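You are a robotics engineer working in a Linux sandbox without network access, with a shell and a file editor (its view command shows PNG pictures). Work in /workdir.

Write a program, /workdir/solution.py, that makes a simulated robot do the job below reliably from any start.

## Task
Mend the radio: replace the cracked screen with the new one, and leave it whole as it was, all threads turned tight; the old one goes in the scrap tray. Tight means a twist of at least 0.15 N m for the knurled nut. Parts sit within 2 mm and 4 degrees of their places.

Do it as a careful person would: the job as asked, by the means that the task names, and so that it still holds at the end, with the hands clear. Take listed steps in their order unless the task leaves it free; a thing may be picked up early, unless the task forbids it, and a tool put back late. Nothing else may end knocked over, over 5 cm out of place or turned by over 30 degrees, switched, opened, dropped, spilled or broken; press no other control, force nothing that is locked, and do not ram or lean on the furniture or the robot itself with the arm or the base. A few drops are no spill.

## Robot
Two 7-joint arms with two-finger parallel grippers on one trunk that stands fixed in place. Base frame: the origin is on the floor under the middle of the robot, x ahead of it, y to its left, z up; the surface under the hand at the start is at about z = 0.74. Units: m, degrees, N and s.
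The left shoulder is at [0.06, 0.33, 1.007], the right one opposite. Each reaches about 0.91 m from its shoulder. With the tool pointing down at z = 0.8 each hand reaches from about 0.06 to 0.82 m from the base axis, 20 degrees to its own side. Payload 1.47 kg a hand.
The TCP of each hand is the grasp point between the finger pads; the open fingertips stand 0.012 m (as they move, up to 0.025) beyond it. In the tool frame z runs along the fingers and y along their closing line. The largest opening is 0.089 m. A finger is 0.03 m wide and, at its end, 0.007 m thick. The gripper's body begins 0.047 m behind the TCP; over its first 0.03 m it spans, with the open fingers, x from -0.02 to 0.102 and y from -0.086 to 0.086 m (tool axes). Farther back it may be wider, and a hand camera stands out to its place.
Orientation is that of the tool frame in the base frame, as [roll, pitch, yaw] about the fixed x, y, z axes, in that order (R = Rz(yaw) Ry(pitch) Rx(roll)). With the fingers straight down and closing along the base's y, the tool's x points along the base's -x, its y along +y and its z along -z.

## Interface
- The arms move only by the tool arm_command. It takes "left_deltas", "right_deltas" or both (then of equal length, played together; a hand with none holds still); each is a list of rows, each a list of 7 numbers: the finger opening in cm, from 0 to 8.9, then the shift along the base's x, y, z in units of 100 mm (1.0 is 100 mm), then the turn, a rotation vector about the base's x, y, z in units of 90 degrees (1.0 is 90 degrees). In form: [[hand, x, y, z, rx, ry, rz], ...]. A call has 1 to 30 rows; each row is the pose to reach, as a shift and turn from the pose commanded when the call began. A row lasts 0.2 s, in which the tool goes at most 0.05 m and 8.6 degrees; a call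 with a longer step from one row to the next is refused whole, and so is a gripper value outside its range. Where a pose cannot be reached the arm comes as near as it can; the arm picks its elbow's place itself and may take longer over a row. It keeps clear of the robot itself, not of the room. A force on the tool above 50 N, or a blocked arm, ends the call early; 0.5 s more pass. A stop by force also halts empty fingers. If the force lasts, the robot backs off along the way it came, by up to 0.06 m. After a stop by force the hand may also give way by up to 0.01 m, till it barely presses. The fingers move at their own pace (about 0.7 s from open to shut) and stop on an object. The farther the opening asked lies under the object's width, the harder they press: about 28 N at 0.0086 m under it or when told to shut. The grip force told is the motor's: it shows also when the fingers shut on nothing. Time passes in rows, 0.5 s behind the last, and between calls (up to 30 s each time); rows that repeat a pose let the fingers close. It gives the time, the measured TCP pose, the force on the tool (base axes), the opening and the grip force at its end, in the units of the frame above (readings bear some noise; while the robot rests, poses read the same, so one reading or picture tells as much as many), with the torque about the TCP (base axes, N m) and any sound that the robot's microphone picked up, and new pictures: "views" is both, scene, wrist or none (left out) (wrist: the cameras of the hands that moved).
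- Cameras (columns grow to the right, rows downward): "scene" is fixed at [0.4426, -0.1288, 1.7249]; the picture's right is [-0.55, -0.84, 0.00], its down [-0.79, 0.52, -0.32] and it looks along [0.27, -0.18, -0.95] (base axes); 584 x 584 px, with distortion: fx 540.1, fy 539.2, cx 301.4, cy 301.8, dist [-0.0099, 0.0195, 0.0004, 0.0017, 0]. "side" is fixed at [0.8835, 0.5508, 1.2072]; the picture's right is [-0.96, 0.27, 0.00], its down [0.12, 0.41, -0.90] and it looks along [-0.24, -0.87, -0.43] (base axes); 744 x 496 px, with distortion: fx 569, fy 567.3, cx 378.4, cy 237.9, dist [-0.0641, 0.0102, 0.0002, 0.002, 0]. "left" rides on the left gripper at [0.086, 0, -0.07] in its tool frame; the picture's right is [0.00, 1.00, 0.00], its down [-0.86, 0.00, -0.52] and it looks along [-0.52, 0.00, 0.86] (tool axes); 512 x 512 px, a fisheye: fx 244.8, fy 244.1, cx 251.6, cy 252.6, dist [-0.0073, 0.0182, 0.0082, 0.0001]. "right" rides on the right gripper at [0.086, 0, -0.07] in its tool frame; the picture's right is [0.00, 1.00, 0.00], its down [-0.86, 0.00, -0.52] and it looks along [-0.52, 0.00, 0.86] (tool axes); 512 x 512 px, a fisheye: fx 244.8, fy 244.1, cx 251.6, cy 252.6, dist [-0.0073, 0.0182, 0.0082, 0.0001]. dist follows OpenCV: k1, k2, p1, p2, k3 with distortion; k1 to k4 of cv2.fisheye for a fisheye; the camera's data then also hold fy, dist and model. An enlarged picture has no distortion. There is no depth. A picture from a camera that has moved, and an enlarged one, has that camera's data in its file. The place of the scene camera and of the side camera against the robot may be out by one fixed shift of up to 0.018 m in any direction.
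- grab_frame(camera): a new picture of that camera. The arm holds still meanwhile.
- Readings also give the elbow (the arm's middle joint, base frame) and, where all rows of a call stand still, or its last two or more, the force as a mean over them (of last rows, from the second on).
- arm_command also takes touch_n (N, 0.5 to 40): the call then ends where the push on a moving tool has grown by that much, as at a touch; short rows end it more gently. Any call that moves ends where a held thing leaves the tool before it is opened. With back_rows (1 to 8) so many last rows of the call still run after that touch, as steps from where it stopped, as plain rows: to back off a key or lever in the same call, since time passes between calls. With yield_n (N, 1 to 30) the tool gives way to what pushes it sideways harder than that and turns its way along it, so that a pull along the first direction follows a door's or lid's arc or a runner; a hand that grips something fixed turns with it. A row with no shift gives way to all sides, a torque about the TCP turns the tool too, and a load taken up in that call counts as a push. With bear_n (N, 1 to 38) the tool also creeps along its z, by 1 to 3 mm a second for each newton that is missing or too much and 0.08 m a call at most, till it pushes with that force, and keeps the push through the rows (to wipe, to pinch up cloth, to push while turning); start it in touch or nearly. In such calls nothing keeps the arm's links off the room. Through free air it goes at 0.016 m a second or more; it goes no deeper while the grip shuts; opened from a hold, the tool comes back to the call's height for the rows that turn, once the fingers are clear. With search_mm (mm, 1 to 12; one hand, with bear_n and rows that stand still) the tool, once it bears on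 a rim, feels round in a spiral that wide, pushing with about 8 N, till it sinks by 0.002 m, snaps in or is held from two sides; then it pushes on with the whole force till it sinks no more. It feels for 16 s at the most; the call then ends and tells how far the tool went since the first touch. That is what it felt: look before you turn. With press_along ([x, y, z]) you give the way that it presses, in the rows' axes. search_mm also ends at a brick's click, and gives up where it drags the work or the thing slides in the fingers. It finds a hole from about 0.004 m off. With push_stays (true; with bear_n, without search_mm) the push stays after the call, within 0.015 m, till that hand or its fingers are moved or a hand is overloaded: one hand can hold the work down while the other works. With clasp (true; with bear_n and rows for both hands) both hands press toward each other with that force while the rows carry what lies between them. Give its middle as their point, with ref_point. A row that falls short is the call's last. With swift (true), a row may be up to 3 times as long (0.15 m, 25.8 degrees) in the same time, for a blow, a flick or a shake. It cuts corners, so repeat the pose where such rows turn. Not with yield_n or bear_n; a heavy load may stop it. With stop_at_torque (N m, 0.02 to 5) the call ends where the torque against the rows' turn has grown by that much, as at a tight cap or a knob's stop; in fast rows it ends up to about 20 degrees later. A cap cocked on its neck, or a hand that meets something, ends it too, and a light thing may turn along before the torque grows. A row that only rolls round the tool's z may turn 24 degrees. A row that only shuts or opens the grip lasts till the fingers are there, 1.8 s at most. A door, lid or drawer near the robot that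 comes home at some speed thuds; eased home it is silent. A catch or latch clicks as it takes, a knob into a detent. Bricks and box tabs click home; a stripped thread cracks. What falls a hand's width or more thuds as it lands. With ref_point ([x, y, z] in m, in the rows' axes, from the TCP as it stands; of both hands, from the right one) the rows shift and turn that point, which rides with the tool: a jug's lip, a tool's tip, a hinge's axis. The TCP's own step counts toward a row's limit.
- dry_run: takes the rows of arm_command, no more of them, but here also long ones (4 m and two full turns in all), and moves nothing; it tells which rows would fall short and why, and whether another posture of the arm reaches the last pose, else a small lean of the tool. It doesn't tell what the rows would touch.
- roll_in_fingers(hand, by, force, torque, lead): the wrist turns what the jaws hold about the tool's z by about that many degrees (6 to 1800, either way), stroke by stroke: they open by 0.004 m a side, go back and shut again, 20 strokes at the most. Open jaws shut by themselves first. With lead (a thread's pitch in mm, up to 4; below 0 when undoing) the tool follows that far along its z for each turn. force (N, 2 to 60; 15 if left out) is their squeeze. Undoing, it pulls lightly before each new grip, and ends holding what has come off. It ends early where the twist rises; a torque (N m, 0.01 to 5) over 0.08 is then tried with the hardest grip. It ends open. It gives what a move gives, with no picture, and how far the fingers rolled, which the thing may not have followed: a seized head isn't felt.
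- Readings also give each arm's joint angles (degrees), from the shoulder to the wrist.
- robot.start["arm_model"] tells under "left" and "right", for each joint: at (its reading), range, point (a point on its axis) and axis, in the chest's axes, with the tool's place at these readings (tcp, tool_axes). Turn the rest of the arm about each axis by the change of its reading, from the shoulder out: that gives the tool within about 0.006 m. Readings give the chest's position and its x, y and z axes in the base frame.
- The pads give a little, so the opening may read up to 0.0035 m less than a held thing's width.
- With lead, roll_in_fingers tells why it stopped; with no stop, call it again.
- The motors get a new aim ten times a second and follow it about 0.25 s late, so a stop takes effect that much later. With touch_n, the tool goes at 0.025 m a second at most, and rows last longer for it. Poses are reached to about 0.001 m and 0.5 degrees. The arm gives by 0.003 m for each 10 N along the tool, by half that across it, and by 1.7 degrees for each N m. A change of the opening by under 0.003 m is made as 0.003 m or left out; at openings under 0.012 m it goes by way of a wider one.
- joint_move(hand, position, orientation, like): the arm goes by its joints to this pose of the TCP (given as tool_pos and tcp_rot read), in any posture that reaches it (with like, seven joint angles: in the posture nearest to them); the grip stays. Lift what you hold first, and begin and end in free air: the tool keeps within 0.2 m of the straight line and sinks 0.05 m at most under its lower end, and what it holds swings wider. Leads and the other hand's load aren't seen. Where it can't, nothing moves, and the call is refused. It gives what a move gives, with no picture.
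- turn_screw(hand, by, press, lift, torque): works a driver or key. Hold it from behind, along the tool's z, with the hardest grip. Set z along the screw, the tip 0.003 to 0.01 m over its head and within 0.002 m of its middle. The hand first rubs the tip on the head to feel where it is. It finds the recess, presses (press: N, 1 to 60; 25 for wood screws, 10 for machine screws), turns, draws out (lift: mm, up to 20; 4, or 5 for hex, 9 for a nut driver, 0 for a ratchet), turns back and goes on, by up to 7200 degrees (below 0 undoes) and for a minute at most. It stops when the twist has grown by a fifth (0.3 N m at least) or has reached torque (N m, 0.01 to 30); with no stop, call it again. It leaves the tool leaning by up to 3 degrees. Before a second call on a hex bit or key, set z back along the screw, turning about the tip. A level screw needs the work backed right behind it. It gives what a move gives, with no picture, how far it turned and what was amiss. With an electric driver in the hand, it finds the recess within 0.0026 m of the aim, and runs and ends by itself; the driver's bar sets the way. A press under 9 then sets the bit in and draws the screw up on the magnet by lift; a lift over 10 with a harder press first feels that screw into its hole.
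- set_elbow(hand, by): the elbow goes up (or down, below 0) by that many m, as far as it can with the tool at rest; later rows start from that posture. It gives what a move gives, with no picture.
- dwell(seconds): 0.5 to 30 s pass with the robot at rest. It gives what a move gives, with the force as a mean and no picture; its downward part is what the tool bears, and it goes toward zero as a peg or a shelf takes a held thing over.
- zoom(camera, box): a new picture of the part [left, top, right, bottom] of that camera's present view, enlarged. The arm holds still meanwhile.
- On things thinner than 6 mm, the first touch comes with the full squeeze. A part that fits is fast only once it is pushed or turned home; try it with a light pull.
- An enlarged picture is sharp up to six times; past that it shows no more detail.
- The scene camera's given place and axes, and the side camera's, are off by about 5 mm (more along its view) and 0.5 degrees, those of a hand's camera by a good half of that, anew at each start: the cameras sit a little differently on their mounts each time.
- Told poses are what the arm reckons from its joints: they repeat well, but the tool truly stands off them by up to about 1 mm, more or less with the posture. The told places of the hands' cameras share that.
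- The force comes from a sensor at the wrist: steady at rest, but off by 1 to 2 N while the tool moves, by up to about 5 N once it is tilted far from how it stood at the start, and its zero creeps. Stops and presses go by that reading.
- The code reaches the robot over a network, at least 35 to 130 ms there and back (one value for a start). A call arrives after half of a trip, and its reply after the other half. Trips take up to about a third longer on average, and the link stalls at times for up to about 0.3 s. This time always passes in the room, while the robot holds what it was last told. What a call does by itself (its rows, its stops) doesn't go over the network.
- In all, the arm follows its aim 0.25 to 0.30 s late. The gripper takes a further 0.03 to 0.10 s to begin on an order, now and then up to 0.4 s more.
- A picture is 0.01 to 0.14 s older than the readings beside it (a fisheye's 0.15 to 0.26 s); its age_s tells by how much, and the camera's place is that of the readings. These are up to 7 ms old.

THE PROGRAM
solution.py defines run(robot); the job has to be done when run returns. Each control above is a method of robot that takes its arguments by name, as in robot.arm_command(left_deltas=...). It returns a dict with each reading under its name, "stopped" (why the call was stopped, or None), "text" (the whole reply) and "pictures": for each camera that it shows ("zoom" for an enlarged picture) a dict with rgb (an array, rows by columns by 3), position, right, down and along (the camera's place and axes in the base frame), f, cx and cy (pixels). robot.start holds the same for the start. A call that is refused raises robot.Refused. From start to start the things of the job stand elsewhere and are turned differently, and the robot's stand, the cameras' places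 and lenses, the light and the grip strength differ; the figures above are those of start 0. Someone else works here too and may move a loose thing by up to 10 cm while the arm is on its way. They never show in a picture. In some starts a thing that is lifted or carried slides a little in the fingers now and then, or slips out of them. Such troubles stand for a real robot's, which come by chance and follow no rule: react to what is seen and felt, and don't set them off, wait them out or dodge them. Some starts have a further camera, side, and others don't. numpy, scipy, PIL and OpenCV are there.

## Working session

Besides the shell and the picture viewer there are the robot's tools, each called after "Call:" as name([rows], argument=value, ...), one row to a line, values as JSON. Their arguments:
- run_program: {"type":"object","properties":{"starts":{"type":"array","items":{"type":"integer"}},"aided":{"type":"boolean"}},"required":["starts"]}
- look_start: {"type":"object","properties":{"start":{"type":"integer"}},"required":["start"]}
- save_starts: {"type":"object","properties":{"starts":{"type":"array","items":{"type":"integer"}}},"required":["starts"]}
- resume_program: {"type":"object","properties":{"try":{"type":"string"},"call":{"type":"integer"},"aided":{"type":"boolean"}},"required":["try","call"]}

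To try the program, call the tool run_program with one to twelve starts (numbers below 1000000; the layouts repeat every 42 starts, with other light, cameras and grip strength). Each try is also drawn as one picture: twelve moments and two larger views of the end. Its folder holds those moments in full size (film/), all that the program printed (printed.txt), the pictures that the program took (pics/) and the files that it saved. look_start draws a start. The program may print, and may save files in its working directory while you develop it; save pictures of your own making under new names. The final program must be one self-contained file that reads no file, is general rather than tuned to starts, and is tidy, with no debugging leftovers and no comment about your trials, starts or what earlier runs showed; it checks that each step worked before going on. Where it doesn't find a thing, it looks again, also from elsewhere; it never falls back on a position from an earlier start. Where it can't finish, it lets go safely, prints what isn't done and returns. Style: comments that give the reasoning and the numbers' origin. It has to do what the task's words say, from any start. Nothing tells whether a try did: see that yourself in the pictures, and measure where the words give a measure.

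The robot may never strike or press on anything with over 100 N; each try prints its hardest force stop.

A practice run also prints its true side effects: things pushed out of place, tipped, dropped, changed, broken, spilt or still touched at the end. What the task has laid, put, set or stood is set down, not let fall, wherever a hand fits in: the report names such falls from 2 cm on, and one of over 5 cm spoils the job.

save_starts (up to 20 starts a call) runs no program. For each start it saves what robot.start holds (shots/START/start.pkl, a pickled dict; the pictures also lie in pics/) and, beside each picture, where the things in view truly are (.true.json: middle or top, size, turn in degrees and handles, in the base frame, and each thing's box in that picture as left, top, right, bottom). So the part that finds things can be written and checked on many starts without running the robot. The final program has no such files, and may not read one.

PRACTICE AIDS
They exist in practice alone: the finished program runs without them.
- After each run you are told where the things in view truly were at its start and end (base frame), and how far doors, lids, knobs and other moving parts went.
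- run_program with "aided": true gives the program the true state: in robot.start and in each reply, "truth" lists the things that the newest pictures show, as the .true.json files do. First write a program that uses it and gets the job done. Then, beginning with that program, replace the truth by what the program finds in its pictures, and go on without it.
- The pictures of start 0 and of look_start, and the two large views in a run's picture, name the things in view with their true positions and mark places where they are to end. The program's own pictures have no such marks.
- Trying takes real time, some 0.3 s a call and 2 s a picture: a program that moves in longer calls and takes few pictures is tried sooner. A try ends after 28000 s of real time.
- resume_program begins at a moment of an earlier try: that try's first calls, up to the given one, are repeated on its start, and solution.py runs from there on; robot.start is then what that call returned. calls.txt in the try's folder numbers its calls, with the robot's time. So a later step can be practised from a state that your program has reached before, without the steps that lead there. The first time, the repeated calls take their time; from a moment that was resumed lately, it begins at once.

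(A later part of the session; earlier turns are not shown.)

```bash
cd /workdir && cat src/a_vision.py
```

```text
"""Mends the radio: takes it apart, scraps the cracked screen, fits the new one and screws it together again.

The order is that of the instruction sheet on the table, backward and then forward: two knurled nuts, face plate,
screen frame, screen. Things are found by their colour in wide pictures and then measured by fitting their edges in
enlarged pictures of the hand's camera. A part and its seat are measured by the same camera from the same place, so
that most errors of the arm and of the camera cancel. The right hand does the work; the left one only carries what
lies beyond the right one's reach.

Lengths are in metres and angles in degrees, unless a comment says otherwise.
"""
from contextlib import suppress
from functools import partial
from itertools import product

import cv2
import numpy as np
from numpy.linalg import inv, norm
from scipy.optimize import least_squares
from scipy.spatial.transform import Rotation

MM = 0.001
TABLE = 0.74  # the table's height, from the robot's description
UP = np.array([0.0, 0.0, 1.0])
STILL = np.zeros(3)


# ---------------------------------------------------------------- poses (4 x 4 matrices)

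def pose(x=0.0, y=0.0, z=0.0, yaw=0.0, pitch=0.0, roll=0.0):
    T = np.eye(4)
    T[:3, :3] = Rotation.from_euler('xyz', [roll, pitch, yaw], degrees=True).as_matrix()
    T[:3, 3] = x, y, z
    return T


def nudge(v):
    """The pose of a shift (m) and a rotation vector (rad)."""
    T = np.eye(4)
    T[:3, :3] = Rotation.from_rotvec(v[3:]).as_matrix()
    T[:3, 3] = v[:3]
    return T


def apply(T, points):
    return np.asarray(points) @ T[:3, :3].T + T[:3, 3]


def moved(T, shift, turn=STILL):
    """T shifted, and turned about its own origin by a rotation vector, both in base axes."""
    T = T.copy()
    T[:3, 3] += shift
    T[:3, :3] = Rotation.from_rotvec(turn, degrees=True).as_matrix() @ T[:3, :3]
    return T


def yaw_of(T):
    return np.degrees(np.arctan2(T[1, 0], T[0, 0]))


def level(T, z):
    """T laid level at the height z."""
    return pose(*T[:2, 3], z, yaw_of(T))


def wrap(degrees):
    return (degrees + 180) % 360 - 180


def rotvec(A, B):
    """The turn from pose A to pose B, in base axes."""
    return Rotation.from_matrix(B[:3, :3] @ A[:3, :3].T).as_rotvec(degrees=True)


def distance(A, B):
    return norm(A[:3, 3] - B[:3, 3])


def angle(A, B):
    return norm(rotvec(A, B))


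def lean(A, B):
    """The angle between the z axes of two poses."""
    return np.degrees(np.arccos(min(A[:3, 2] @ B[:3, 2], 1)))


# ---------------------------------------------------------------- what the things look like

# The paints, as log(R / G), log(B / G) and log(G) less those of the teal mat in the same picture: the light and the
# camera's colour cast drop out of that difference. 'board' is the green circuit board.
COLOURS = {'mat': (0, 0, 0), 'pale': (0.33, -0.04, 0.1), 'dark': (0.36, 0.03, -1.1), 'blue': (-0.1, 0.7, -0.5),
           'brass': (0.58, -0.75, -0.1), 'red': (1.5, 0, -1.05), 'board': (-0.3, -0.5, -0.4)}

# Mixes of R, G and B that are higher on each paint than on whatever lies next to it.
WHITE, BLACK = np.array([1.0, 0, 0]), np.array([0, -0.5, -0.5])
BLUE, BRASS, RED = np.array([0, -1.0, 1]), np.array([1.0, 0, -1]), np.array([1.0, -1, 0])
EITHER = np.array([0, 1.0, 0])  # for an edge that may be bright on either side


class Loop:
    """An edge of a thing: a level rounded rectangle (all in mm) with the paint `mix` inside, or outside of a hole.

    `others` are (inset, height) of further edges of the same wall; the one that stands out most makes the outline.
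    Of a `bare` loop only the side that faces away from the camera is used, as the near side shows too little."""

    def __init__(self, size, radius, z, mix, at=(0, 0), others=(), bare=False, hole=False):
        half = np.array(size) / 2 - radius
        points, normals = [], []
        for quarter, signs in enumerate([(1, 1), (-1, 1), (-1, -1), (1, -1)]):
            centre = at + half * signs
            count = int(radius * np.pi / 2)  # a point for each mm of a corner, and for each 1.5 mm of a side
            for turn in (quarter + (np.arange(count) + 0.5) / max(count, 1)) * np.pi / 2:
                normals.append(np.array([np.cos(turn), np.sin(turn)]))
                points.append(centre + radius * normals[-1])
            normal = np.round([np.cos((quarter + 1) * np.pi / 2), np.sin((quarter + 1) * np.pi / 2)])
            along, length = np.array([-normal[1], normal[0]]), 2 * half[quarter % 2]
            for s in np.linspace(1, length - 1, int(length / 1.5)):
                normals.append(normal)
                points.append(centre + radius * normal + s * along)
        self.points = np.c_[points, np.full(len(points), z)] * MM
        self.normals = np.c_[normals, np.zeros(len(points))]
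        self.levels = np.array([self.points] + [self.points - self.normals * inset * MM + UP * (height - z) * MM
                                                for inset, height in others])
        self.mix, self.bare, self.hole = -mix if hole else mix, bare, hole

    def outline(self, eye):
        """The points that stand out against the background as seen from `eye`, and which of them are of use."""
        ray, sign = self.levels - eye, -1 if self.hole else 1
        outermost = (sign * (ray * self.normals).sum(-1) / abs(ray[..., 2])).argmax(0)
        facing = sign * (ray[0] * self.normals).sum(-1) < 0
        return self.levels[outermost, np.arange(len(outermost))], ~(facing & self.bare)


def ring(diameter, z, mix, **more):
    return Loop((diameter, diameter), diameter / 2, z, mix, **more)


def wheel(head, diameter, boss, boss_diameter, mix):
    """The outline of a nut that stands on its rim, with its boss toward x. Its edges are upright circles."""
    loop = Loop((head, diameter), 0, diameter / 2, mix, at=(-boss / 2, 0))
    x, y, z = loop.points.T
    on_boss = (loop.normals[:, 0] > 0) & (abs(y) < boss_diameter / 2 * MM)
    x[on_boss] += boss * MM
    radius = np.where(on_boss, boss_diameter, diameter) / 2 * MM
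    loop.levels = np.array([np.c_[x, y * share, z + side * np.sqrt(radius ** 2 - (y * share) ** 2)]
                            for share in (0.999, 0.95, 0.85) for side in (-1, 1)])
    return loop


class Shape:
    """A thing's looks, with the origin in the middle of its underside.

    It looks the same after a turn by `period` (0: round). Its first `area` loops bound the face that has its colour.
    `posts` are loops that are not looked for, but that stand in the fingers' way. A fit counts by `trust`."""

    def __init__(self, size, colour, period, area, loops, posts=(), trust=1.0):
        self.size, self.colour, self.period, self.trust = np.array(size) * MM, colour, period, trust
        self.area, self.loops = loops[:area], loops
        self.tops = np.concatenate([loop.points for loop in (*loops, *posts)])
        self.top = loops[0].points[0, 2]
        self.radius = np.hypot(*self.size[:2]) / 2
        self.large = self.radius > 0.05

    def nearest(self, T, reference):
        """Of the poses that look the same as T, the one turned least from the reference."""
        turn = wrap(yaw_of(reference) - yaw_of(T))
        return T @ pose(yaw=round(turn / self.period) * self.period if self.period else turn)


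# All sizes are measured on the things themselves. The radio's x runs from its left to its right stick, its y from
# the screen to the handle.
PLATE = Shape((170, 150, 34), 'pale', 360, 4, [
    Loop((170, 150), 12, 16, WHITE, others=[(0, 0)]),
    Loop((45, 45), 0, 16, WHITE, at=(-46, 14), bare=True, hole=True),  # the windows for the sticks and the screen
    Loop((45, 45), 0, 16, WHITE, at=(46, 14), bare=True, hole=True),
    Loop((61, 41), 0, 16, WHITE, at=(0, -46), bare=True, hole=True)],
    posts=[Loop((14, 22), 0, 34, WHITE, at=(0, 4))])  # the lug to lift it by
BODY = Shape((170, 150, 66), 'dark', 360, 1, [
    Loop((170, 150), 12, 26, BLACK, bare=True),
    ring(38.2, 43.5, WHITE, at=(-46, 14)), ring(34, 43.5, WHITE, at=(-46, 14), hole=True),  # rings round the sticks
    ring(38.2, 43.5, WHITE, at=(46, 14)), ring(34, 43.5, WHITE, at=(46, 14), hole=True)],
    posts=[ring(10, 66, WHITE, at=(-46, 14)), ring(10, 66, WHITE, at=(46, 14)),  # sticks, studs and handle
           ring(6, 52, BRASS, at=(-64, -50)), ring(6, 52, BRASS, at=(64, -50)),
           Loop((90, 40), 10, 18, WHITE, at=(0, 95))])
FRAME = Shape((65, 45, 17.5), 'blue', 180, 2, [
    Loop((65, 45), 2, 12, BLUE, others=[(0, 0), (2.5, 17.5)]),
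    Loop((47, 27), 0, 17.5, BLUE, others=[(0, 15)], hole=True)])
SCREEN = Shape((52, 32, 19), 'pale', 180, 1, [
    Loop((45.9, 25.9), 0, 19, WHITE), Loop((52, 32), 0, 19, EITHER)])  # the window, and its dark but glossy bezel
NUT = Shape((24.5, 24.5, 14), 'brass', 0, 1, [
    ring(23.45, 14, BRASS, others=[(-0.33, 13.4)], bare=True), ring(6.6, 14, BRASS, hole=True)])
TRAY = Shape((130, 100, 25), 'red', 180, 1, [Loop((130, 100), 8, 25, RED, others=[(0, 0)])])


def block(size, colour, mix, **more):
    """A plain rectangle. Much else fits that at some height or other, so it never counts as a sure fit."""
    return Shape(size, colour, 180, 1, [Loop(size[:2], 0, size[2], mix, **more)], trust=0.8)


# How a part that has fallen may lie: upside down or on its edge. Quarter turns about y set it upright again.
TUMBLED = {
    FRAME: [Shape((45, 65, 17.5), 'blue', 180, 2, [
                Loop((45, 65), 2, 17.5, BLUE, others=[(0, 5.5), (2.5, 0)]),
                Loop((27, 47), 0, 0, BLUE, others=[(0, 2.5), (-3, 17.5)], hole=True)]),
            block((17.5, 65, 45), 'blue', BLUE, others=[(0, 0)])],
    SCREEN: [block((32, 52, 19), 'pale', WHITE), block((19, 52, 32), 'pale', WHITE)],
    NUT: [Shape((24.5, 24.5, 14), 'brass', 0, 1, [
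              ring(23.8, 10, BRASS, bare=True), ring(6.6, 14, BRASS, hole=True)]),
          Shape((14, 24.5, 24.5), 'brass', 360, 1, [wheel(10, 24.5, 4, 13, BRASS)])]}


# ---------------------------------------------------------------- pictures

def grid(centre, half, z, step):
    xs, ys = (c + np.arange(-round(h / step), round(h / step) + 1) * step for c, h in zip(centre, half))
    return np.stack(np.meshgrid(xs, ys, [z], indexing='ij'), -1)[:, :, 0]


class View:
    """A picture with its camera. Boxes in `blockers` (pose, low corner, high corner) hide what lies behind them."""

    def __init__(self, picture, camera=None, mat=None, blockers=()):
        self.picture, self.blockers = picture, blockers
        self.rgb = cv2.GaussianBlur(picture['rgb'].astype(np.float32), (0, 0), 0.7)  # against the grain
        told = np.array([picture[key] for key in ('right', 'down', 'along', 'position')]).T
        self.camera = np.r_[told, [[0, 0, 0, 1]]] if camera is None else camera
        self.mat = self.mat_tone() if mat is None else mat

    def mat_tone(self):
        """The mat's tone: it covers most of the table ahead of the robot, and has far less red than green."""
        points = grid((0.55, -0.05), (0.25, 0.45), TABLE, 5 * MM)
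        tones = self.tones(points)[self.shows(points)]
        teal = tones[(tones[:, 0] < -0.2) & (abs(tones[:, 1]) < 0.25)]
        return np.median(teal if len(teal) > 100 else tones, axis=0)

    def project(self, points):
        """Pixels of points in the base frame, by OpenCV's lens models."""
        camera, picture = self.camera, self.picture
        x, y, z = np.moveaxis((points - camera[:3, 3]) @ camera[:3, :3], -1, 0)
        k = picture.get('dist')
        if picture.get('model') == 'fisheye':
            r = np.maximum(np.hypot(x, y), 1e-9)
            t = np.arctan2(r, z)
            scale = t * np.polyval([k[3], k[2], k[1], k[0], 1], t * t) / r
            a, b = x * scale, y * scale
        else:
            a, b = x / np.maximum(z, 1e-6), y / np.maximum(z, 1e-6)
            if k is not None:
                r2 = np.minimum(a * a + b * b, 2)  # the polynomial would fold far points back into the picture
                scale = np.polyval([k[4], k[1], k[0], 1], r2)
                a, b = (a * scale + 2 * k[2] * a * b + k[3] * (r2 + 2 * a * a),
                        b * scale + 2 * k[3] * a * b + k[2] * (r2 + 2 * b * b))
        return np.stack([picture['cx'] + picture['f'] * a, picture['cy'] + picture.get('fy', picture['f']) * b], -1)

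    def shows(self, points):
        """Which points lie in the picture and behind no blocker."""
        pixels = self.project(points)
        seen = ((pixels > 2) & (pixels < np.array(self.rgb.shape[1::-1]) - 3)).all(-1)
        seen &= (points - self.camera[:3, 3]) @ self.camera[:3, 2] > 0
        for T, low, high in self.blockers:
            eye = apply(inv(T), self.camera[:3, 3])
            ray = apply(inv(T), points) - eye + 1e-12
            a, b = (low - eye) / ray, (high - eye) / ray
            enter, leave = np.minimum(a, b).max(-1), np.maximum(a, b).min(-1)
            seen &= ~((enter < leave) & (leave > 0) & (enter < 1))
        return seen

    def sample(self, pixels):
        pixels = pixels.astype(np.float32)
        return cv2.remap(self.rgb, pixels[..., 0], pixels[..., 1], cv2.INTER_LINEAR)

    def tones(self, points):
        """log(R / G), log(B / G) and log(G) at a grid of points."""
        logs = np.log(self.sample(self.project(points)) + 4)  # the 4 keeps the grain of black places small
        return np.stack([logs[..., 0] - logs[..., 1], logs[..., 2] - logs[..., 1], logs[..., 1]], -1)

    def colours(self, points):
        """The name of the colour at a grid of points, or '' where unseen. Brightness counts less, for the shadows."""
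        tones = (self.tones(points) - self.mat)[..., None, :]
        nearest = (((tones - list(COLOURS.values())) * [1, 1, 0.3]) ** 2).sum(-1).argmin(-1)
        return np.where(self.shows(points), np.array(list(COLOURS))[nearest], '')


def candidates(view, shape, z, centre, half, count):
    """Rough poses (score, pose), best first: where the shape's colour fills its face and not a 4 mm band round it."""
    step = 2 * MM if shape.large or max(half) > 0.2 else MM
    points = grid(centre, np.array(half) + shape.radius, z + shape.top, step)
    colours = view.colours(points)
    found = ((colours == shape.colour) + 0.4 * (colours == '')).astype(np.float32)  # unseen: neither for nor against
    n, band = int((shape.radius + 8 * MM) / step), np.ones((2 * round(4 * MM / step) + 1,) * 2, np.uint8)
    best, best_yaw = np.full(found.shape, -1.0), np.zeros(found.shape)
    for yaw in np.arange(0, shape.period or 1, 3 if shape.large else 6):
        inside, holes = np.zeros((2, 2 * n + 1, 2 * n + 1), np.uint8)
        for loop in shape.area:
            corners = np.round((apply(pose(yaw=yaw), loop.points)[:, 1::-1] / step + n) * 16).astype(np.int32)
            cv2.fillPoly(holes if loop.hole else inside, [corners], 1, shift=4)
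        rim = cv2.dilate(inside, band) - inside + holes
        inside -= holes
        score = cv2.filter2D(found, -1, inside / inside.sum() - rim / rim.sum(), borderType=cv2.BORDER_CONSTANT)
        best_yaw[score > best] = yaw
        best = np.maximum(best, score)
    result = []
    for _ in range(count):
        i, j = np.unravel_index(best.argmax(), best.shape)
        result.append((best[i, j], pose(*points[i, j, :2], z, best_yaw[i, j])))
        best[norm(points - points[i, j], axis=-1) < shape.radius] = -1
    return result


def match_edges(view, shape, T, span):
    """Looks across each visible edge point, `span` either way, for the strongest step of its paint.

    Returns the points in the thing's axes, their normals and found places in the picture, each step's contrast,
    and its distance from where it was expected."""
    eye = apply(inv(T), view.camera[:3, 3])
    points, normals, mixes = [], [], []
    for loop in shape.loops:
        outline, keep = loop.outline(eye)
        keep &= view.shows(apply(T, outline))
        points.append(outline[keep])
        normals.append(loop.normals[keep])
        mixes.append(np.tile(loop.mix, (keep.sum(), 1)))
    points, normals, mixes = map(np.concatenate, (points, normals, mixes))
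    if len(points) < 25:  # under half a nut's outline: too little to tell anything from
        return np.zeros((0, 3)), np.zeros((0, 2)), np.zeros((0, 2)), np.zeros(0), np.zeros(0)
    pixels = view.project(apply(T, points))
    outward = view.project(apply(T, points + normals * MM)) - pixels
    along = view.project(apply(T, points + np.cross(UP, normals) * MM)) - pixels
    across = along[:, ::-1] * [1, -1] / norm(along, axis=1, keepdims=True)
    scale = (across * outward).sum(1)
    across, scale = across * np.sign(scale)[:, None], abs(scale) / MM + 1e-9
    reach = np.clip(span * np.median(scale), 2, 100)

    # A profile in half pixels, averaged along the edge; the step is taken over 2 pixels, which covers the blur.
    steps = np.arange(-np.ceil(reach) - 2, np.ceil(reach) + 2.1, 0.5)
    lines = pixels[:, None] + across[:, None] * steps[:, None]
    rgb = sum(view.sample(lines + along[:, None] * s) for s in (-0.4, 0, 0.4)) / 3
    profile = (rgb * mixes[:, None]).sum(-1)
    fall = (profile[:, :-4] - profile[:, 4:]) / (rgb.mean((1, 2))[:, None] + 10)
    fall = np.where((mixes == EITHER).all(1)[:, None], abs(fall) * (span < 2 * MM), fall)  # from afar, any would do

    # Nearer steps are preferred, and a parabola through the peak places it between the samples.
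    steps, rows = steps[2:-2], np.arange(len(points))
    peak = (fall * np.exp(-0.5 * (steps / reach) ** 2))[:, 1:-1].argmax(1) + 1
    before, top, after = (fall[rows, peak + d] for d in (-1, 0, 1))
    offset = steps[peak] + 0.5 * np.clip(0.5 * (after - before) / np.maximum(2 * top - before - after, 1e-6), -1, 1)
    return points, across, pixels + across * offset[:, None], top, offset / scale


CONTRAST = 0.08  # the least step that counts as an edge, as a share of the brightness: well above the grain
SURE, LIKELY = 0.8, 0.6  # shares of the edges found: shadows and things in front cost a true fit up to a quarter

# How freely a fit may shift (mm) and turn (degrees) a thing along its own axes. Even a thing that lies on the table
# gets some play in height, since the tool stands off its told pose by up to 1 mm.
UNTILTED, ASKEW = (20, 20, 4, 0, 0, 10), (20, 20, 10, 10, 10, 10)
UNITS = np.array([MM] * 3 + [np.pi / 180] * 3)
FINE, NEAR, WIDE = (1.5, 1, 0.6), (4, 2, 1, 0.6), (8, 4, 2, 1, 0.6)  # mm, ever narrower searches for the edges


def fit(view, shape, T, play=UNTILTED, spans=NEAR):
    """Moves the shape onto the edges in the view. Returns the share of its edges that were found, and its pose."""
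    play = np.array(play) * UNITS * [1, 1, 1, 1, 1, shape.period > 0]
    x = np.zeros(6)
    for span in spans:
        points, across, found, contrast, _ = match_edges(view, shape, T @ nudge(x * play), span * MM)

        def misfit(x):
            return ((view.project(apply(T @ nudge(x * play), points)) - found) * across).sum(1)

        slope = np.stack([(misfit(x + 1e-3 * e) - misfit(x)) / 1e-3 for e in np.eye(6)], 1)
        for tolerance in (4 * span, 2 * span, span, span):  # pixels; matches that stay far off lose their weight
            error = misfit(x)
            weight = (contrast > CONTRAST) / (1 + (error / tolerance) ** 2) ** 2 / 4
            x -= np.linalg.solve(slope.T * weight @ slope + np.eye(6), slope.T * weight @ error + x)
    *_, contrast, offset = match_edges(view, shape, T @ nudge(x * play), MM)
    found = (contrast > CONTRAST) & (abs(offset) < 0.6 * MM)
    return found.mean() if len(found) else 0.0, T @ nudge(x * play)


def best_of(fits):
    return max(fits, key=lambda found: found[0], default=(0.0, None))


def refit(view, shape, T):
    """The best fit near T. A wide search alone may be drawn to a stronger edge nearby."""
    return best_of(fit(view, shape, T, UNTILTED, spans) for spans in (FINE, NEAR, WIDE))


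def recognise(view, shape, guess, half):
    """The best level fit of the shape within `half` of the guess.

    The face plate's outline fits just as well half a turn round, so its windows always get to choose between both."""
    flips = [pose(yaw=yaw) for yaw in ((0, 180) if shape.period == 360 else (0,))]
    best = best_of(refit(view, shape, guess @ flip) for flip in flips)
    if best[0] < SURE:
        roughs = candidates(view, shape, guess[2, 3], guess[:2, 3], (half, half), 2)
        best = best_of([best, *(refit(view, shape, T @ flip) for (_, T), flip in product(roughs, flips))])
    return best[0], shape.nearest(best[1], guess)


def fit_askew(view, shape, T, doubt):
    """A fit for a part that may have slid down or tilted. A tilt under `doubt` has to fit clearly better to count."""
    plain = best_of([refit(view, shape, T),
                     *(fit(view, shape, moved(T, -slide * MM * UP), UNTILTED, FINE) for slide in (2, 4, 6, 8))])
    tilted = best_of(fit(view, shape, plain[1], ASKEW, spans) for spans in (FINE, NEAR))
    best = tilted if tilted[0] > plain[0] + (0.1 if lean(T, tilted[1]) < doubt else -0.02) else plain
    if best[0] < SURE:  # a fit finds its way from some 10 degrees off, so steeper tilts need their own beginnings
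        top = pose(z=shape.top)
        steep = best_of(fit(view, shape, P @ top @ pose(pitch=pitch, roll=roll) @ inv(top), ASKEW, WIDE)
                        for P, pitch, roll in product((T, plain[1]), (0, -18, 18), (0, -18, 18)))
        best = steep if steep[0] > best[0] + 0.1 else best
    return best


def cracked(view, T):
    """Whether the screen at T shows the blots of the cracked one, which cover a third of its window.

    They are bluer than the mat, by 0.05 to 0.25 in log(B / G); a sound window is greener, by 0.04 to 0.12."""
    tones = view.tones(apply(T, grid((0, 0), (20 * MM, 10 * MM), SCREEN.top, MM))) - view.mat
    darkest = tones[tones[..., 2] <= np.percentile(tones[..., 2], 15)]
    return np.median(darkest[:, 1]) > 0


def camera_seat(sightings, z):
    """How the camera truly sits on the hand, from (told camera, seen pose) of one level thing at the height z.

    The thing must come out at the same place however the hand is rolled. Returns the camera's correction in its own
    axes, and the worst misfit in units of what a sighting is good for (0.25 mm, 0.12 degrees)."""
    play = np.array([3, 3, 3, 0.4, 0.4, 0.4]) * UNITS  # the mount's tolerance, from the robot's description
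    first = sightings[0][1]

    def misfit(x):
        true = pose(first[0, 3] + x[6] * MM, first[1, 3] + x[7] * MM, z, yaw_of(first) + x[8])
        seen = [camera @ nudge(x[:6] * play) @ inv(camera) @ T for camera, T in sightings]
        errors = [np.r_[(T - true)[:3, 3] / (0.25 * MM), rotvec(true, T) / 0.12] for T in seen]
        return np.concatenate([x[:6], *errors])

    result = least_squares(misfit, np.zeros(9))
    return nudge(result.x[:6] * play), abs(result.fun).max()
```

```bash
cd /workdir && cat src/b_arm.py
```

```text
# ---------------------------------------------------------------- one arm

class Trouble(Exception):
    """A step went wrong; a fresh look and another try may mend it."""


# From the robot's description: the camera in the tool's axes, and how far the fingertips stand beyond the TCP at
# the openings used here.
CAMERA = pose(0.086, 0, -0.07, 90, 0, -31.2)
TIP = 0.024
CLEAR = TABLE + BODY.size[2] + 0.01  # fingertips and parts travel 1 cm over the sticks, the highest things about
ROOM = 17 * MM  # the fingers open by that much more than a thing's width: enough for a rough pose, and yet slim
HIGH = 0.97  # the TCP's height for wide pictures and for swinging the elbow round


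def hand(x, y, z, yaw, tilt=0.0):
    """The tool pointing down, camera toward `yaw`, with the fingertips swung that way by `tilt`."""
    return pose(x, y, z, yaw, -tilt, 180)


def hand_boxes(tool, opening):
    """Boxes (pose, low corner, high corner) round the gripper's body, and round each finger's pad and linkage."""
    gap = opening / 2 - MM
    boxes = [(tool, np.array([-0.04, -0.086, -0.15]), np.array([0.04, 0.086, -0.047]))]
    for T in (tool, tool @ pose(yaw=180)):
        boxes += [(T, np.array([-0.017, gap, -0.03]), np.array([0.017, gap + 0.015, 0.026])),
                  (T, np.array([-0.02, gap, -0.07]), np.array([0.02, gap + 0.041, -0.008]))]
    return boxes


class Arm:
    """An arm with its camera. `aim` is the commanded pose; a held `part` lies at `held` in the tool's axes."""

    def __init__(self, robot, readings, side):
        self.robot, self.readings, self.side = robot, readings, side
        self.sense = 1 if side == 'left' else -1  # the arms are mirror images
        self.shoulder = pose(0.06, 0.33 * self.sense, 1.007)
        self.aim, self.opening = self.tool, min(self.read('grip_width'), 0.089)
        self.part = self.held = self.width = self.idle_force = self.idle_twist = None
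        self.mount = np.eye(4)
        self.first_view = View(robot.start['pictures'][side], self.camera, None, hand_boxes(self.tool, self.opening))

    def read(self, name):
        return self.readings[f'{self.side}_{name}']

    @property
    def tool(self):
        return pose(*self.read('tool_pos'), *self.read('tcp_rot')[::-1])

    @property
    def camera(self):
        return self.tool @ CAMERA @ self.mount

    @property
    def wrist(self):
        """The last joint, which goes to 175 degrees either way. At 0 the camera points away from the shoulder."""
        return self.read('joint angles')[6]

    # ------------------------------------------------------------ where it can go

    def outward(self, T):
        """The direction from the shoulder to T."""
        x, y = (T - self.shoulder)[:2, 3]
        return np.degrees(np.arctan2(y, x))

    def reaches(self, T):
        """Whether the tool gets to T with the elbow and the last joint short of their ends, and not across the chest.

        By the arm's model the wrist's middle lies 0.247 m behind the TCP and 0.076 m off the tool's axis, and at
        most 0.65 m from the shoulder."""
        arm = self.shoulder[:3, 3] - apply(T, [0, 0, -0.247])
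        axial = arm @ T[:3, 2]
        stretch = np.hypot(axial, np.sqrt(max(arm @ arm - axial ** 2, 0)) - 0.076)
        return stretch < 0.635 and abs(wrap(yaw_of(T) - self.outward(T))) < 150 and self.sense * T[1, 3] > -0.25

    def above(self, T, held=None):
        """T, raised if need be till the fingertips (4 mm lower when tilted) and the held part pass over the radio."""
        held = self.held if held is None else held
        lowest = T[2, 3] - TIP - 4 * MM
        if held is not None:
            lowest = min(lowest, (T @ held)[2, 3])
        return moved(T, UP * max(CLEAR - lowest, 0))

    def serves(self, grasp, T):
        """Whether it can pick up or set down a part at T with this grasp."""
        return self.reaches(T @ grasp) and self.reaches(self.above(T @ grasp, inv(grasp)))

    def vantage(self, T):
        """A pose that looks toward T from high up.

        It stays short of the instruction sheet, which leans behind the things, and of the wall beside the table."""
        away, outward = norm((T - self.shoulder)[:2, 3]), self.outward(T)
        out = min(away, 0.55)
        x, y, _ = apply(self.shoulder @ pose(yaw=outward), [out, 0, 0])
        return hand(x, np.clip(y, -0.55, 0.55), HIGH, outward, np.degrees(np.arctan2(away - out, HIGH - TABLE)))

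    def viewpoint(self, shape, T):
        """A near pose that shows the shape whole and clear of the fingers, tilted only as the reach asks, or None."""
        back, height = (0.015, 0.14) if shape.large else (0.04, 0.09)
        for tilt in range(0, 61, 5):
            P = hand(*T[:2, 3], T[2, 3] + shape.top, self.outward(T), tilt) @ pose(-back, 0, -height)
            P = P @ pose(z=(P - self.above(P))[2, 3] / np.cos(np.radians(tilt)))
            if self.reaches(P):
                return P
        return None

    # ------------------------------------------------------------ moving

    def note(self, reply):
        """Takes in a reply. The pads give by 3.5 mm at most, so fingers that are shut further hold nothing."""
        self.readings.update(reply)
        stopped = reply['stopped'] or ''
        if self.part and ('left the tool' in stopped or self.read('grip_width') < self.width - 4 * MM):
            part, self.part = self.part, None
            part.pose, part.lost, self.held, self.aim = self.tool @ self.held, True, None, self.tool
            raise Trouble(f'the {part.name} slipped out of the fingers')
        return stopped

    def send(self, steps, **options):
        """Plays (shift, turn) steps from the commanded pose and keeps track of it. Returns why it stopped early."""
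        rows = [np.r_[100 * self.opening, 10 * shift, turn / 90].tolist() for shift, turn in steps]
        stopped = self.note(self.robot.arm_command(**{f'{self.side}_deltas': rows}, **options))
        shift, turn = steps[-1]
        if "row's line" in stopped and shift.any():  # after a touch the aim stays on the line, as far as the tool got
            self.aim = moved(self.aim, shift * ((self.tool - self.aim)[:3, 3] @ shift) / (shift @ shift))
        elif stopped or 'bear_n' in options:
            self.aim = self.tool
        else:
            self.aim = moved(self.aim, shift, turn)
        return stopped

    def move(self, T, step=0.04, rest=0, spin=0.0, **options):
        """Goes straight to T, turning by `spin` about the vertical on the way, and rests there for some rows.

        A row may turn by 8.6 degrees, and 22 rows of 8 keep a call's rotation vectors under half a turn."""
        start = self.aim
        shift, turn = (T - start)[:3, 3], rotvec(start, moved(T, STILL, -spin * UP))
        count = int(max(norm(shift) / step, (abs(spin) + norm(turn)) / 8)) + 1
        shares = np.r_[np.arange(1, count + 1) / count, np.ones(rest)]
        path = [moved(moved(start, shift * s, turn * s), STILL, spin * s * UP) for s in shares]
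        for first in range(0, len(path), 22):
            steps = [((P - self.aim)[:3, 3], rotvec(self.aim, P)) for P in path[first:first + 22]]
            stopped = self.send(steps, **options)
            if stopped:
                return stopped
        return ''

    def rise(self, height, **options):
        return self.move(moved(self.aim, UP * height), **options)

    def travel(self, T):
        """Goes to T, spinning whichever way round the last joint allows. Returns whether it got there."""
        spin = wrap(yaw_of(T) - yaw_of(self.aim))
        wrist = self.wrist + self.sense * (spin - self.outward(T) + self.outward(self.aim))
        if abs(wrist) > 180:
            spin -= self.sense * np.sign(wrist) * 360
        if self.move(T, step=0.025 if self.part else 0.04, rest=3, spin=spin):
            raise Trouble(f'the {self.side} arm met something on its way')
        # Poses are reached to about 1 mm and 0.5 degrees. Such a miss is mostly scatter, so only a third of it is
        # taken into the aim; a larger one means that the arm fell short.
        there = distance(T, self.tool) < 2 * MM and angle(T, self.tool) < 1.5
        self.aim = moved(T, 0.3 * (self.tool - T)[:3, 3], 0.3 * rotvec(T, self.tool)) if there else self.tool
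        return there

    def twisted(self):
        """Near the shoulder the upper arm stands upright, and the arm may leave there with its elbow swung aside."""
        _, leaning, rolled, *_ = self.read('joint angles')
        return abs(leaning) > 30 and abs(rolled) > 80

    def untwist(self):
        """Brings the elbow back on top by a move of the joints, high over the table since the tool may sag in it."""
        position = [0.5, 0.3 * self.sense, HIGH]
        self.travel(hand(*position, 0))
        with suppress(self.robot.Refused):  # then the arm goes on as it is
            self.note(self.robot.joint_move(hand=self.side, position=position, orientation=[180, 0, 0],
                                            like=[0, 0, 0, 115, 0, 65, 0]))
        self.aim = self.tool

    def go(self, T):
        """Gets clear of the things on the table, travels to T and settles there."""
        clear = self.above(self.aim)
        if clear[2, 3] > self.aim[2, 3] + 3 * MM:
            self.move(clear, step=0.015)
        at_leisure = not self.part and distance(self.aim, T) > 0.05 and T[2, 3] <= HIGH
        if (self.travel(T) or self.travel(T)) and not (at_leisure and self.twisted()):
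            return
        self.untwist()
        if not (self.travel(T) or self.travel(T)):
            raise Trouble(f'the {self.side} arm did not get where it was sent')

    def lower(self, T, force, step):
        """Goes down to T. Returns False if it meets something: twice at one height, as the moving sensor is noisy."""
        height = np.inf
        while self.move(T, step=step, touch_n=force):
            if self.tool[2, 3] > height - 1.5 * MM:
                return False
            height = self.tool[2, 3]
        return True

    def feel_down(self, T, start, force):
        """Lowers a held part briskly till `start` over T, then gently till it touches or is 8 mm under T."""
        if self.lower(moved(T, start * UP), 4, 5 * MM):
            self.lower(moved(T, -8 * MM * UP), force, 2 * MM)

    def rub(self):
        """Eases a push by 2 mm, and rubs twice round a circle of 1.5 mm while turning to and fro by 0.6 degrees."""
        steps = [(np.array([1.5 * np.cos(t), 1.5 * np.sin(t), 2]) * MM, 0.6 * np.sin(t / 2) * UP)
                 for t in np.linspace(0, 4 * np.pi, 24)]
        self.send(steps + [(STILL, STILL)] * 3)

    def roll(self, degrees, per_row=23.9, **options):
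        """Turns about the tool's axis, anticlockwise as seen from above; such a row may turn by 24 degrees."""
        count, axis = int(abs(degrees) / per_row) + 1, -self.aim[:3, 2]
        return self.send([(STILL, axis * degrees * (i + 1) / count) for i in range(count)], **options)

    def wind(self, wrist):
        """Rolls till the last joint is at about this angle; the other joints take on some 8 % of a roll."""
        self.roll(self.sense * (wrist - self.wrist) / 0.92)

    # ------------------------------------------------------------ the fingers

    def set_fingers(self, opening):
        self.opening = opening
        self.send([(STILL, STILL)])

    def open_for(self, width):
        """Has the fingers open, with the next move, for something that wide."""
        self.width, self.opening = width, width + ROOM

    def open(self):
        self.set_fingers(self.width + ROOM)

    def shut_on(self, part):
        """Shuts the fingers, noting the sensor's zero first, since it creeps."""
        self.idle_force, self.idle_twist = self.read('ft_force')[2], self.read('moment')[2]
        self.set_fingers(0.0)
        if not -3.5 * MM < self.read('grip_width') - self.width < 2 * MM:  # any wider, and they hold more than it
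            self.open()
            raise Trouble(f'the fingers did not shut on the {part.name}')

    def hold(self, part):
        """Lifts the part that the fingers are shut on, slowly, so that it comes off its studs or out of its well."""
        self.part, self.held, part.fitted = part, inv(self.tool) @ part.pose, False
        self.move(self.above(self.aim), step=8 * MM)

    def let_go(self):
        part, self.part = self.part, None
        part.pose, self.held = self.tool @ self.held, None
        self.open()

    def tug(self):
        """Pulls on a nut, by 3 mm and by 3 more. Returns whether it is fast: a free one weighs under 0.5 N."""
        start = self.aim
        for _ in range(2):
            self.rise(3 * MM, rest=2)
            if self.read('ft_force')[2] < self.idle_force - 1.7:
                self.move(start)
                return True
        return False

    # ------------------------------------------------------------ the camera

    def view(self, shape=None, T=None, margin=15 * MM, past_part=True):
        """A picture from the hand's camera, enlarged round the shape at T if one is given."""
        blockers, first = hand_boxes(self.tool, self.read('grip_width')), self.first_view
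        if self.part and past_part:
            size = self.part.shape.size * [0.5, 0.5, 1] + 2 * MM
            blockers.append((self.tool @ self.held, size * [-1, -1, 0], size))
        if shape is None:
            picture = self.robot.grab_frame(camera=self.side)['pictures'][self.side]
        else:
            # The box keeps off the fisheye's rim, and is at least a sixth of its 512 pixels: more is no sharper.
            rim = np.concatenate([loop.levels + loop.normals * margin for loop in shape.loops], None).reshape(-1, 3)
            pixels = np.clip(View(first.picture, self.camera, first.mat).project(apply(T, rim)), 50, 462)
            middle, half = (pixels.max(0) + pixels.min(0)) / 2, max(np.ptp(pixels, axis=0).max() / 2, 43)
            box = np.clip(np.r_[middle - half, middle + half], 0, 512).astype(int).tolist()
            picture = self.robot.zoom(camera=self.side, box=box)['pictures']['zoom']
        return View(picture, self.camera, first.mat, blockers)
```

```bash
cd /workdir && sed -n 1,350p src/c_job.py
```

```text
# ---------------------------------------------------------------- the things and how they are held

PITCH = 1 * MM
THREAD = 2100  # a nut runs for nearly six turns between its seat and the plain tip of its stud
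STROKE = 300  # of the last joint's 350 degrees
TIGHT = 0.2  # N m: the 0.15 asked for, and a third more for the sensor's error
AREA = (0.6, -0.06), (0.4, 0.56)  # middle and half sizes of the table's part in use; a wall stands 0.7 m to the right


class Thing:
    """`pose` is where it was last seen or put, and `spot` a place on the mat that is kept free for it."""

    def __init__(self, name, shape):
        self.name, self.upright, self.shape = name, shape, shape
        self.pose = self.spot = None
        self.fitted = self.lost = False

    @property
    def tumbled(self):
        return self.shape is not self.upright

    def shapes(self):
        return [self.upright, *TUMBLED.get(self.upright, [])] if self.lost else [self.shape]

    def heights(self):
        return [TABLE]


class Part(Thing):
    """A part of the radio. All in mm: its `seat` there, how far over that it first meets its guides (`entry`), and
    how far over its underside the fingertips stay (`tips`)."""

    def __init__(self, name, shape, seat, entry, tips, fitted=True):
        super().__init__(name, shape)
        self.home, self.entry, self.tips, self.fitted = pose(*np.array(seat) * MM), entry * MM, tips * MM, fitted
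        self.turned = 0  # how far a nut is undone

    @property
    def seat(self):
        return self.home @ pose(z=PITCH * np.clip(self.turned, 0, THREAD) / 360)

    @property
    def yaws(self):
        """The camera's directions in the grasps that leave room for the fingers in the radio."""
        return (0, 180) if self.shape.period else range(0, 360, 30)

    def heights(self):
        """Where its underside may be. After a fall, that is also on the loose plate, the radio or its sticks."""
        if self.lost:
            return sorted(TABLE + np.r_[np.array([0, 16, 26, 42, 56]) * MM, self.seat[2, 3]])
        return [TABLE + self.fitted * self.seat[2, 3]]

    def grasp(self, yaw, tilt, aside=0.0):
        """The tool's pose in the part's axes; tilted fingers are raised, since one of their corners dips."""
        tips = max(self.tips, self.shape.size[2] - 30 * MM)
        return pose(yaw=yaw) @ hand(aside, 0, tips + 0.01 * np.sin(np.radians(tilt)), 0, tilt) @ pose(z=-TIP)

    def width(self, grasp):
        return norm(grasp[:2, 1] * self.shape.size[:2])


class Plate(Part):
    """It is taken by its lug, which stands 4 mm off its middle."""
    yaws = 90, -90

    def grasp(self, yaw, tilt, aside=0.0):
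        return pose(y=4 * MM) @ super().grasp(yaw, tilt, aside)

    def width(self, grasp):
        return norm(grasp[:2, 1] * (14, 22)) * MM


class Job:
    def __init__(self, robot):
        self.robot, readings = robot, dict(robot.start)
        self.arms = self.right, self.left = Arm(robot, readings, 'right'), Arm(robot, readings, 'left')
        self.parked = set()
        self.body, self.tray = Thing('radio', BODY), Thing('scrap tray', TRAY)
        self.nuts = [Part(f'{side} nut', NUT, (x, -50, 42), 5, 4) for side, x in (('left', -64), ('right', 64))]
        self.plate = Plate('face plate', PLATE, (0, 0, 26), 13, 20)
        self.frame = Part('screen frame', FRAME, (0, -46, 26), 14, 3)
        self.old = Part('cracked screen', SCREEN, (0, -46, 21), 5, 8)
        self.new = Part('new screen', SCREEN, (0, -46, 21), 5, 8, fitted=False)
        self.parts = [self.plate, self.frame, self.old, self.new, *self.nuts]
        self.things = [self.body, self.tray, *self.parts]
        self.ground = grid(*AREA, TABLE, 5 * MM)
        self.mat = np.zeros(self.ground.shape[:2], bool)
        for view in (View(robot.start['pictures']['scene']), self.right.first_view, self.left.first_view):
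            self.note_mat(view)

    # ------------------------------------------------------------ room to work

    def park(self, arm):
        """Takes the hand up and aside, out of the other's way and of the scene camera's view of the things."""
        if arm not in self.parked:
            place = 0.33, 0.45 * arm.sense, 1.05
            arm.go(hand(*place, arm.outward(pose(*place)) + np.clip(arm.sense * arm.wrist, -140, 140)))
            self.parked.add(arm)

    def use(self, arm):
        self.park(self.left if arm is self.right else self.right)
        self.parked.discard(arm)
        return arm

    def note_mat(self, view):
        self.mat |= view.colours(self.ground) == 'mat'
        return view

    def away_from(self, T):
        return norm((self.ground - T[:3, 3])[..., :2], axis=-1)

    def free_spot(self, part, near, usable):
        """The place nearest to `near` with bare mat round it, of those that are usable.

        There must be room for the part and for the open fingers (5.5 cm). It should be 3 cm more, or 14 cm where the
        hand lies down to turn a part over: each cm less counts as 10 cm of way."""
        mat = cv2.medianBlur(self.mat.astype(np.uint8), 3)
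        room = cv2.distanceTransform(np.pad(mat, 1), cv2.DIST_L2, 5)[1:-1, 1:-1] * 5 * MM
        for thing in self.things:
            for T in (None if thing.fitted else thing.pose, thing.spot):
                if thing is not part and T is not None:
                    room = np.minimum(room, self.away_from(T) - thing.shape.radius)
        least = max(part.shape.radius, 0.055)
        want = 0.14 if part.tumbled else least + 0.03
        cost, enough = self.away_from(near) + 10 * np.maximum(want - room, 0), room > least
        for place in self.ground[enough][cost[enough].argsort()]:
            if usable(pose(*place)):
                return pose(*place)
        raise Trouble(f'there is no free place for the {part.name}')

    # ------------------------------------------------------------ finding things

    def twin_at(self, view, thing, T):
        """Whether the line of sight to T passes through the known place of the other nut or screen."""
        ray = (T - view.camera)[:3, 3]
        return any(other is not thing and other.upright is thing.upright and other.pose is not None
                   and norm(np.cross((other.pose - T)[:3, 3], ray)) < thing.upright.size[2] * norm(ray)
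                   for other in self.parts)

    def sight(self, arm, thing, guess, half):
        """Fits the thing within `half` of the guess, in an enlarged picture from where the hand is.

        Returns the share of its edges that were found and its pose, and notes which way up it lies."""
        view, fits = arm.view(thing.shape, guess, half), dict.fromkeys(thing.shapes(), (0.0, guess))

        def consider(shape, support, T):
            if not self.twin_at(view, thing, T) and not (thing is self.new and shape is SCREEN and cracked(view, T)):
                fits[shape] = best_of([fits[shape], (support * shape.trust, T)])

        def try_level(heights):
            for z, shape in product(heights, thing.shapes()):
                consider(shape, *recognise(view, shape, level(guess, z), half))

        try_level(thing.heights()[:1])
        if thing.lost and best_of(fits.values())[0] <= SURE:  # it is not on the mat, and may lean on something
            try_level(thing.heights()[1:])
            if best_of(fits.values())[0] < 0.95:  # the tilt of a small thing is unsure by up to 10 degrees from here
                for shape, T in [(thing.shape, guess), *((shape, T) for shape, (_, T) in fits.items())]:
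                    consider(shape, *fit_askew(view, shape, T, 10))
        thing.shape = max(fits, key=lambda shape: fits[shape][0])
        return fits[thing.shape]

    def suggested(self, view, thing, centre, half):
        """Places in a wide picture that have the thing's colour and outline, and that pass a look from afar.

        The hand doesn't go near them before that, as some are drawings on the instruction sheet, which it could hit."""
        self.note_mat(view)
        roughs = [rough for z, shape in product(thing.heights()[::2], thing.shapes())
                  for rough in candidates(view, shape, z, centre, half, 4)]
        tried = []
        for score, rough in sorted(roughs, key=lambda found: -found[0]):
            if score > 0.25 and not self.twin_at(view, thing, rough) and all(distance(rough, T) > 0.04 for T in tried):
                tried.append(rough)
                self.use(self.right).go(self.right.vantage(rough))
                support, T = self.sight(self.right, thing, rough, 0.04)
                if support > LIKELY:
                    yield T

    def guesses(self, thing):
        """Where the thing may be: where it was, within a good 10 cm of that, and then anywhere on the table."""
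        arm = self.right
        if thing.pose is not None:
            last = level(thing.pose, np.median(thing.heights()))
            yield last
            self.use(arm).go(arm.vantage(last))
            yield from self.suggested(arm.view(), thing, last[:2, 3], (0.14, 0.14))
        for each in self.arms:
            self.park(each)
        yield from self.suggested(View(self.robot.grab_frame(camera='scene')['pictures']['scene']), thing, *AREA)
        for middle in product((0.7, 0.45), (-0.45, -0.1, 0.25)):
            self.use(arm).go(arm.vantage(pose(*middle, TABLE)))
            yield from self.suggested(arm.view(), thing, middle, (0.2, 0.22))

    def look(self, thing, T):
        """Looks closely at where the thing is thought to be. Returns its pose, or None if it isn't there.

        A thing that shows over 1 cm off may be cut by the picture's edge, and is looked at again."""
        for _ in range(3):
            arm = next((arm for arm in self.arms if arm.viewpoint(thing.shape, T) is not None), None)
            if arm is None:
                break
            self.use(arm).go(arm.viewpoint(thing.shape, T))
            guess, (support, T) = T, self.sight(arm, thing, T, 0.03)
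            if support < LIKELY / 2:
                break
            if distance(T, guess) < 0.01:
                return T if support > (SURE if thing in self.nuts else LIKELY) else None  # a nut has few edges
        return None

    def find(self, thing):
        for guess in self.guesses(thing):
            T = self.look(thing, guess)
            if T is not None:
                thing.pose = T
                return T
        if thing is self.plate and not any(nut.fitted for nut in self.nuts):  # nothing holds it in its seat
            thing.fitted = False
        thing.lost = thing in self.parts and not thing.fitted  # it may have been knocked over
        raise Trouble(f'the {thing.name} is nowhere to be seen')

    def radio_face(self):
        """What shows of the radio, and where that sits on its body."""
        return (self.plate, self.plate.seat) if self.plate.fitted else (self.body, np.eye(4))

    def place_radio(self, T):
        self.body.pose = T
        for part in self.parts:
            if part.fitted:
                part.pose = T @ part.seat

    def find_radio(self):
        face, seat = self.radio_face()
        self.place_radio(self.find(face) @ inv(seat))

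    def locate(self, part):
        if part.fitted:
            self.find_radio()
        else:
            self.find(part)

    def confirm(self, arm, thing):
        """The thing's pose measured once more, from where the hand hovers: someone may have moved it meanwhile.

        The hand and its load shade and hide much of it from there, so less than half of its edges will do."""
        view = arm.view(thing.shape, thing.pose)
        measure = partial(fit_askew, doubt=5) if thing.lost and not thing.tumbled else refit
        support, T = measure(view, thing.shape, thing.pose)
        if support < 0.45:
            raise Trouble(f'the {thing.name} is not where it should be')
        return T

    def confirm_radio(self, arm):
        face, seat = self.radio_face()
        self.place_radio(self.confirm(arm, face) @ inv(seat))

    def calibrate(self):
        """Finds the radio, and from four pictures of it the true seat of the right hand's camera."""
        self.find_radio()
        arm, sightings, plate = self.use(self.right), [], level(self.plate.pose, *self.plate.heights())
        outward = arm.outward(plate)
        for turn, back in ((-110, 0), (0, 0.06), (0, 0), (110, 0)):
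            places = [moved(hand(*plate[:3, 3], outward + turn), apply(pose(yaw=outward), [-more, 0, 0.15]))
                      for more in back + np.arange(0, 0.2, 0.01)]
            arm.go(next(filter(arm.reaches, places), places[-1]))
            view = arm.view(PLATE, plate)
            _, rough = fit(view, PLATE, plate, UNTILTED, (8, 6, 4))
            support, seen = fit(view, PLATE, rough, (5, 5, 5, 1, 1, 1), NEAR)
            if support < LIKELY:
                raise Trouble('the radio is not where it should be')
            sightings.append((view.camera, seen))
            self.note_mat(arm.view())
        mount, misfit = camera_seat(sightings, plate[2, 3])
        if misfit > 5:
            raise Trouble('the pictures of the radio disagree')
        arm.mount = mount

    def survey(self):
        """Finds the other things, and keeps the nearest large place for the face plate before the nuts take it."""
        self.find(self.tray)
        self.find(self.new)
        turn = pose(yaw=yaw_of(self.body.pose))
        self.plate.spot = self.free_spot(self.plate, self.body.pose,
                                         lambda T: bool(self.grasps(self.right, self.plate, [T @ turn], 0)))

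    # ------------------------------------------------------------ taking and setting down

    @staticmethod
    def grasps(arm, part, places, most_tilt, turns=(0,), asides=(0,)):
        """The grasps with which the arm reaches the part at all these places, the least tilted and turned first."""
        ahead = arm.outward(places[0]) - yaw_of(places[0])
        options = (part.grasp(yaw + turn, tilt, aside * MM)
                   for tilt, aside, turn in product(range(0, most_tilt + 1, 5), asides, turns)
                   for yaw in sorted(part.yaws, key=lambda yaw: abs(wrap(yaw + turn - ahead))))
        return [grasp for grasp in options if all(arm.serves(grasp, T) for T in places)]

    def clashes(self, part, grasp):
        """How many points of other things the hand would come down on by over 3 mm, or shut on, at a loose part."""
        if part.fitted:
            return 0
        tops = np.concatenate([apply(thing.pose, thing.shape.tops) for thing in self.things
                               if thing is not part and thing.pose is not None])
        tops = tops[norm(tops - part.pose[:3, 3], axis=1) < 0.15]
        walls = np.concatenate([tops - depth * MM * UP for depth in range(3, 60, 8)])  # a tilted hand sweeps them
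        walls = walls[walls[:, 2] > TABLE + 8 * MM]
        return sum((abs(apply(inv(T), walls) - (low + high) / 2) < (high - low) / 2).all(1).sum()
                   for room in (0, ROOM) for T, low, high in hand_boxes(part.pose @ grasp, part.width(grasp) + room))

    def pick(self, arm, part, grasp):
        self.use(arm).open_for(part.width(grasp))
        arm.go(arm.above(part.pose @ grasp))

        # Distance is what a camera tells worst, so the part is taken where the line of sight meets its known height.
        seen = self.confirm(arm, part)
        ray, height = (seen - arm.camera)[:3, 3], max(part.pose[2, 3], TABLE) if part.lost else part.heights()[0]
        part.pose = moved(seen, ray * (height - seen[2, 3]) / ray[2])
        arm.go(arm.above(part.pose @ grasp))
        if not arm.lower(part.pose @ grasp, 5, 5 * MM):
            raise Trouble(f'something is in the way of the fingers at the {part.name}')
        arm.shut_on(part)
        arm.hold(part)
        self.measure_hold(arm)

    def pick_anyhow(self, part):
        """Picks the part up with whichever hand and grasp clears the other things best. Returns that arm.

        Beside another thing, it may take the part by its other sides, or 8 mm off the middle of the 30 mm wide pads."""
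        ways = () if part.fitted else ((0, 90), (0, -8, 8))
        options = [(arm, grasp) for most_tilt, arm in product((20, 55), self.arms)
                   for grasp in self.grasps(arm, part, [part.pose], most_tilt, *ways)]
        if not options:
            raise Trouble(f'the {part.name} is out of reach')
        arm, grasp = min(options, key=lambda option: self.clashes(part, option[1]))
        self.pick(arm, part, grasp)
        return arm

    @staticmethod
    def measure_hold(arm):
        """Measures how the part lies in the fingers, since it may have slid. Returns whether that worked."""
        if arm.part.tumbled:  # those outlines are too rough to tell a tilt by
            return False
        shape, expected = arm.part.shape, arm.tool @ arm.held
        doubt = np.degrees(0.8 * MM / shape.radius)  # a fit is good for that much at the corners
        support, T = fit_askew(arm.view(shape, expected, past_part=False), shape, expected, doubt)
        if support > LIKELY:
            arm.held = inv(arm.tool) @ T
        return support > LIKELY

    def set_down(self, arm, T):
```

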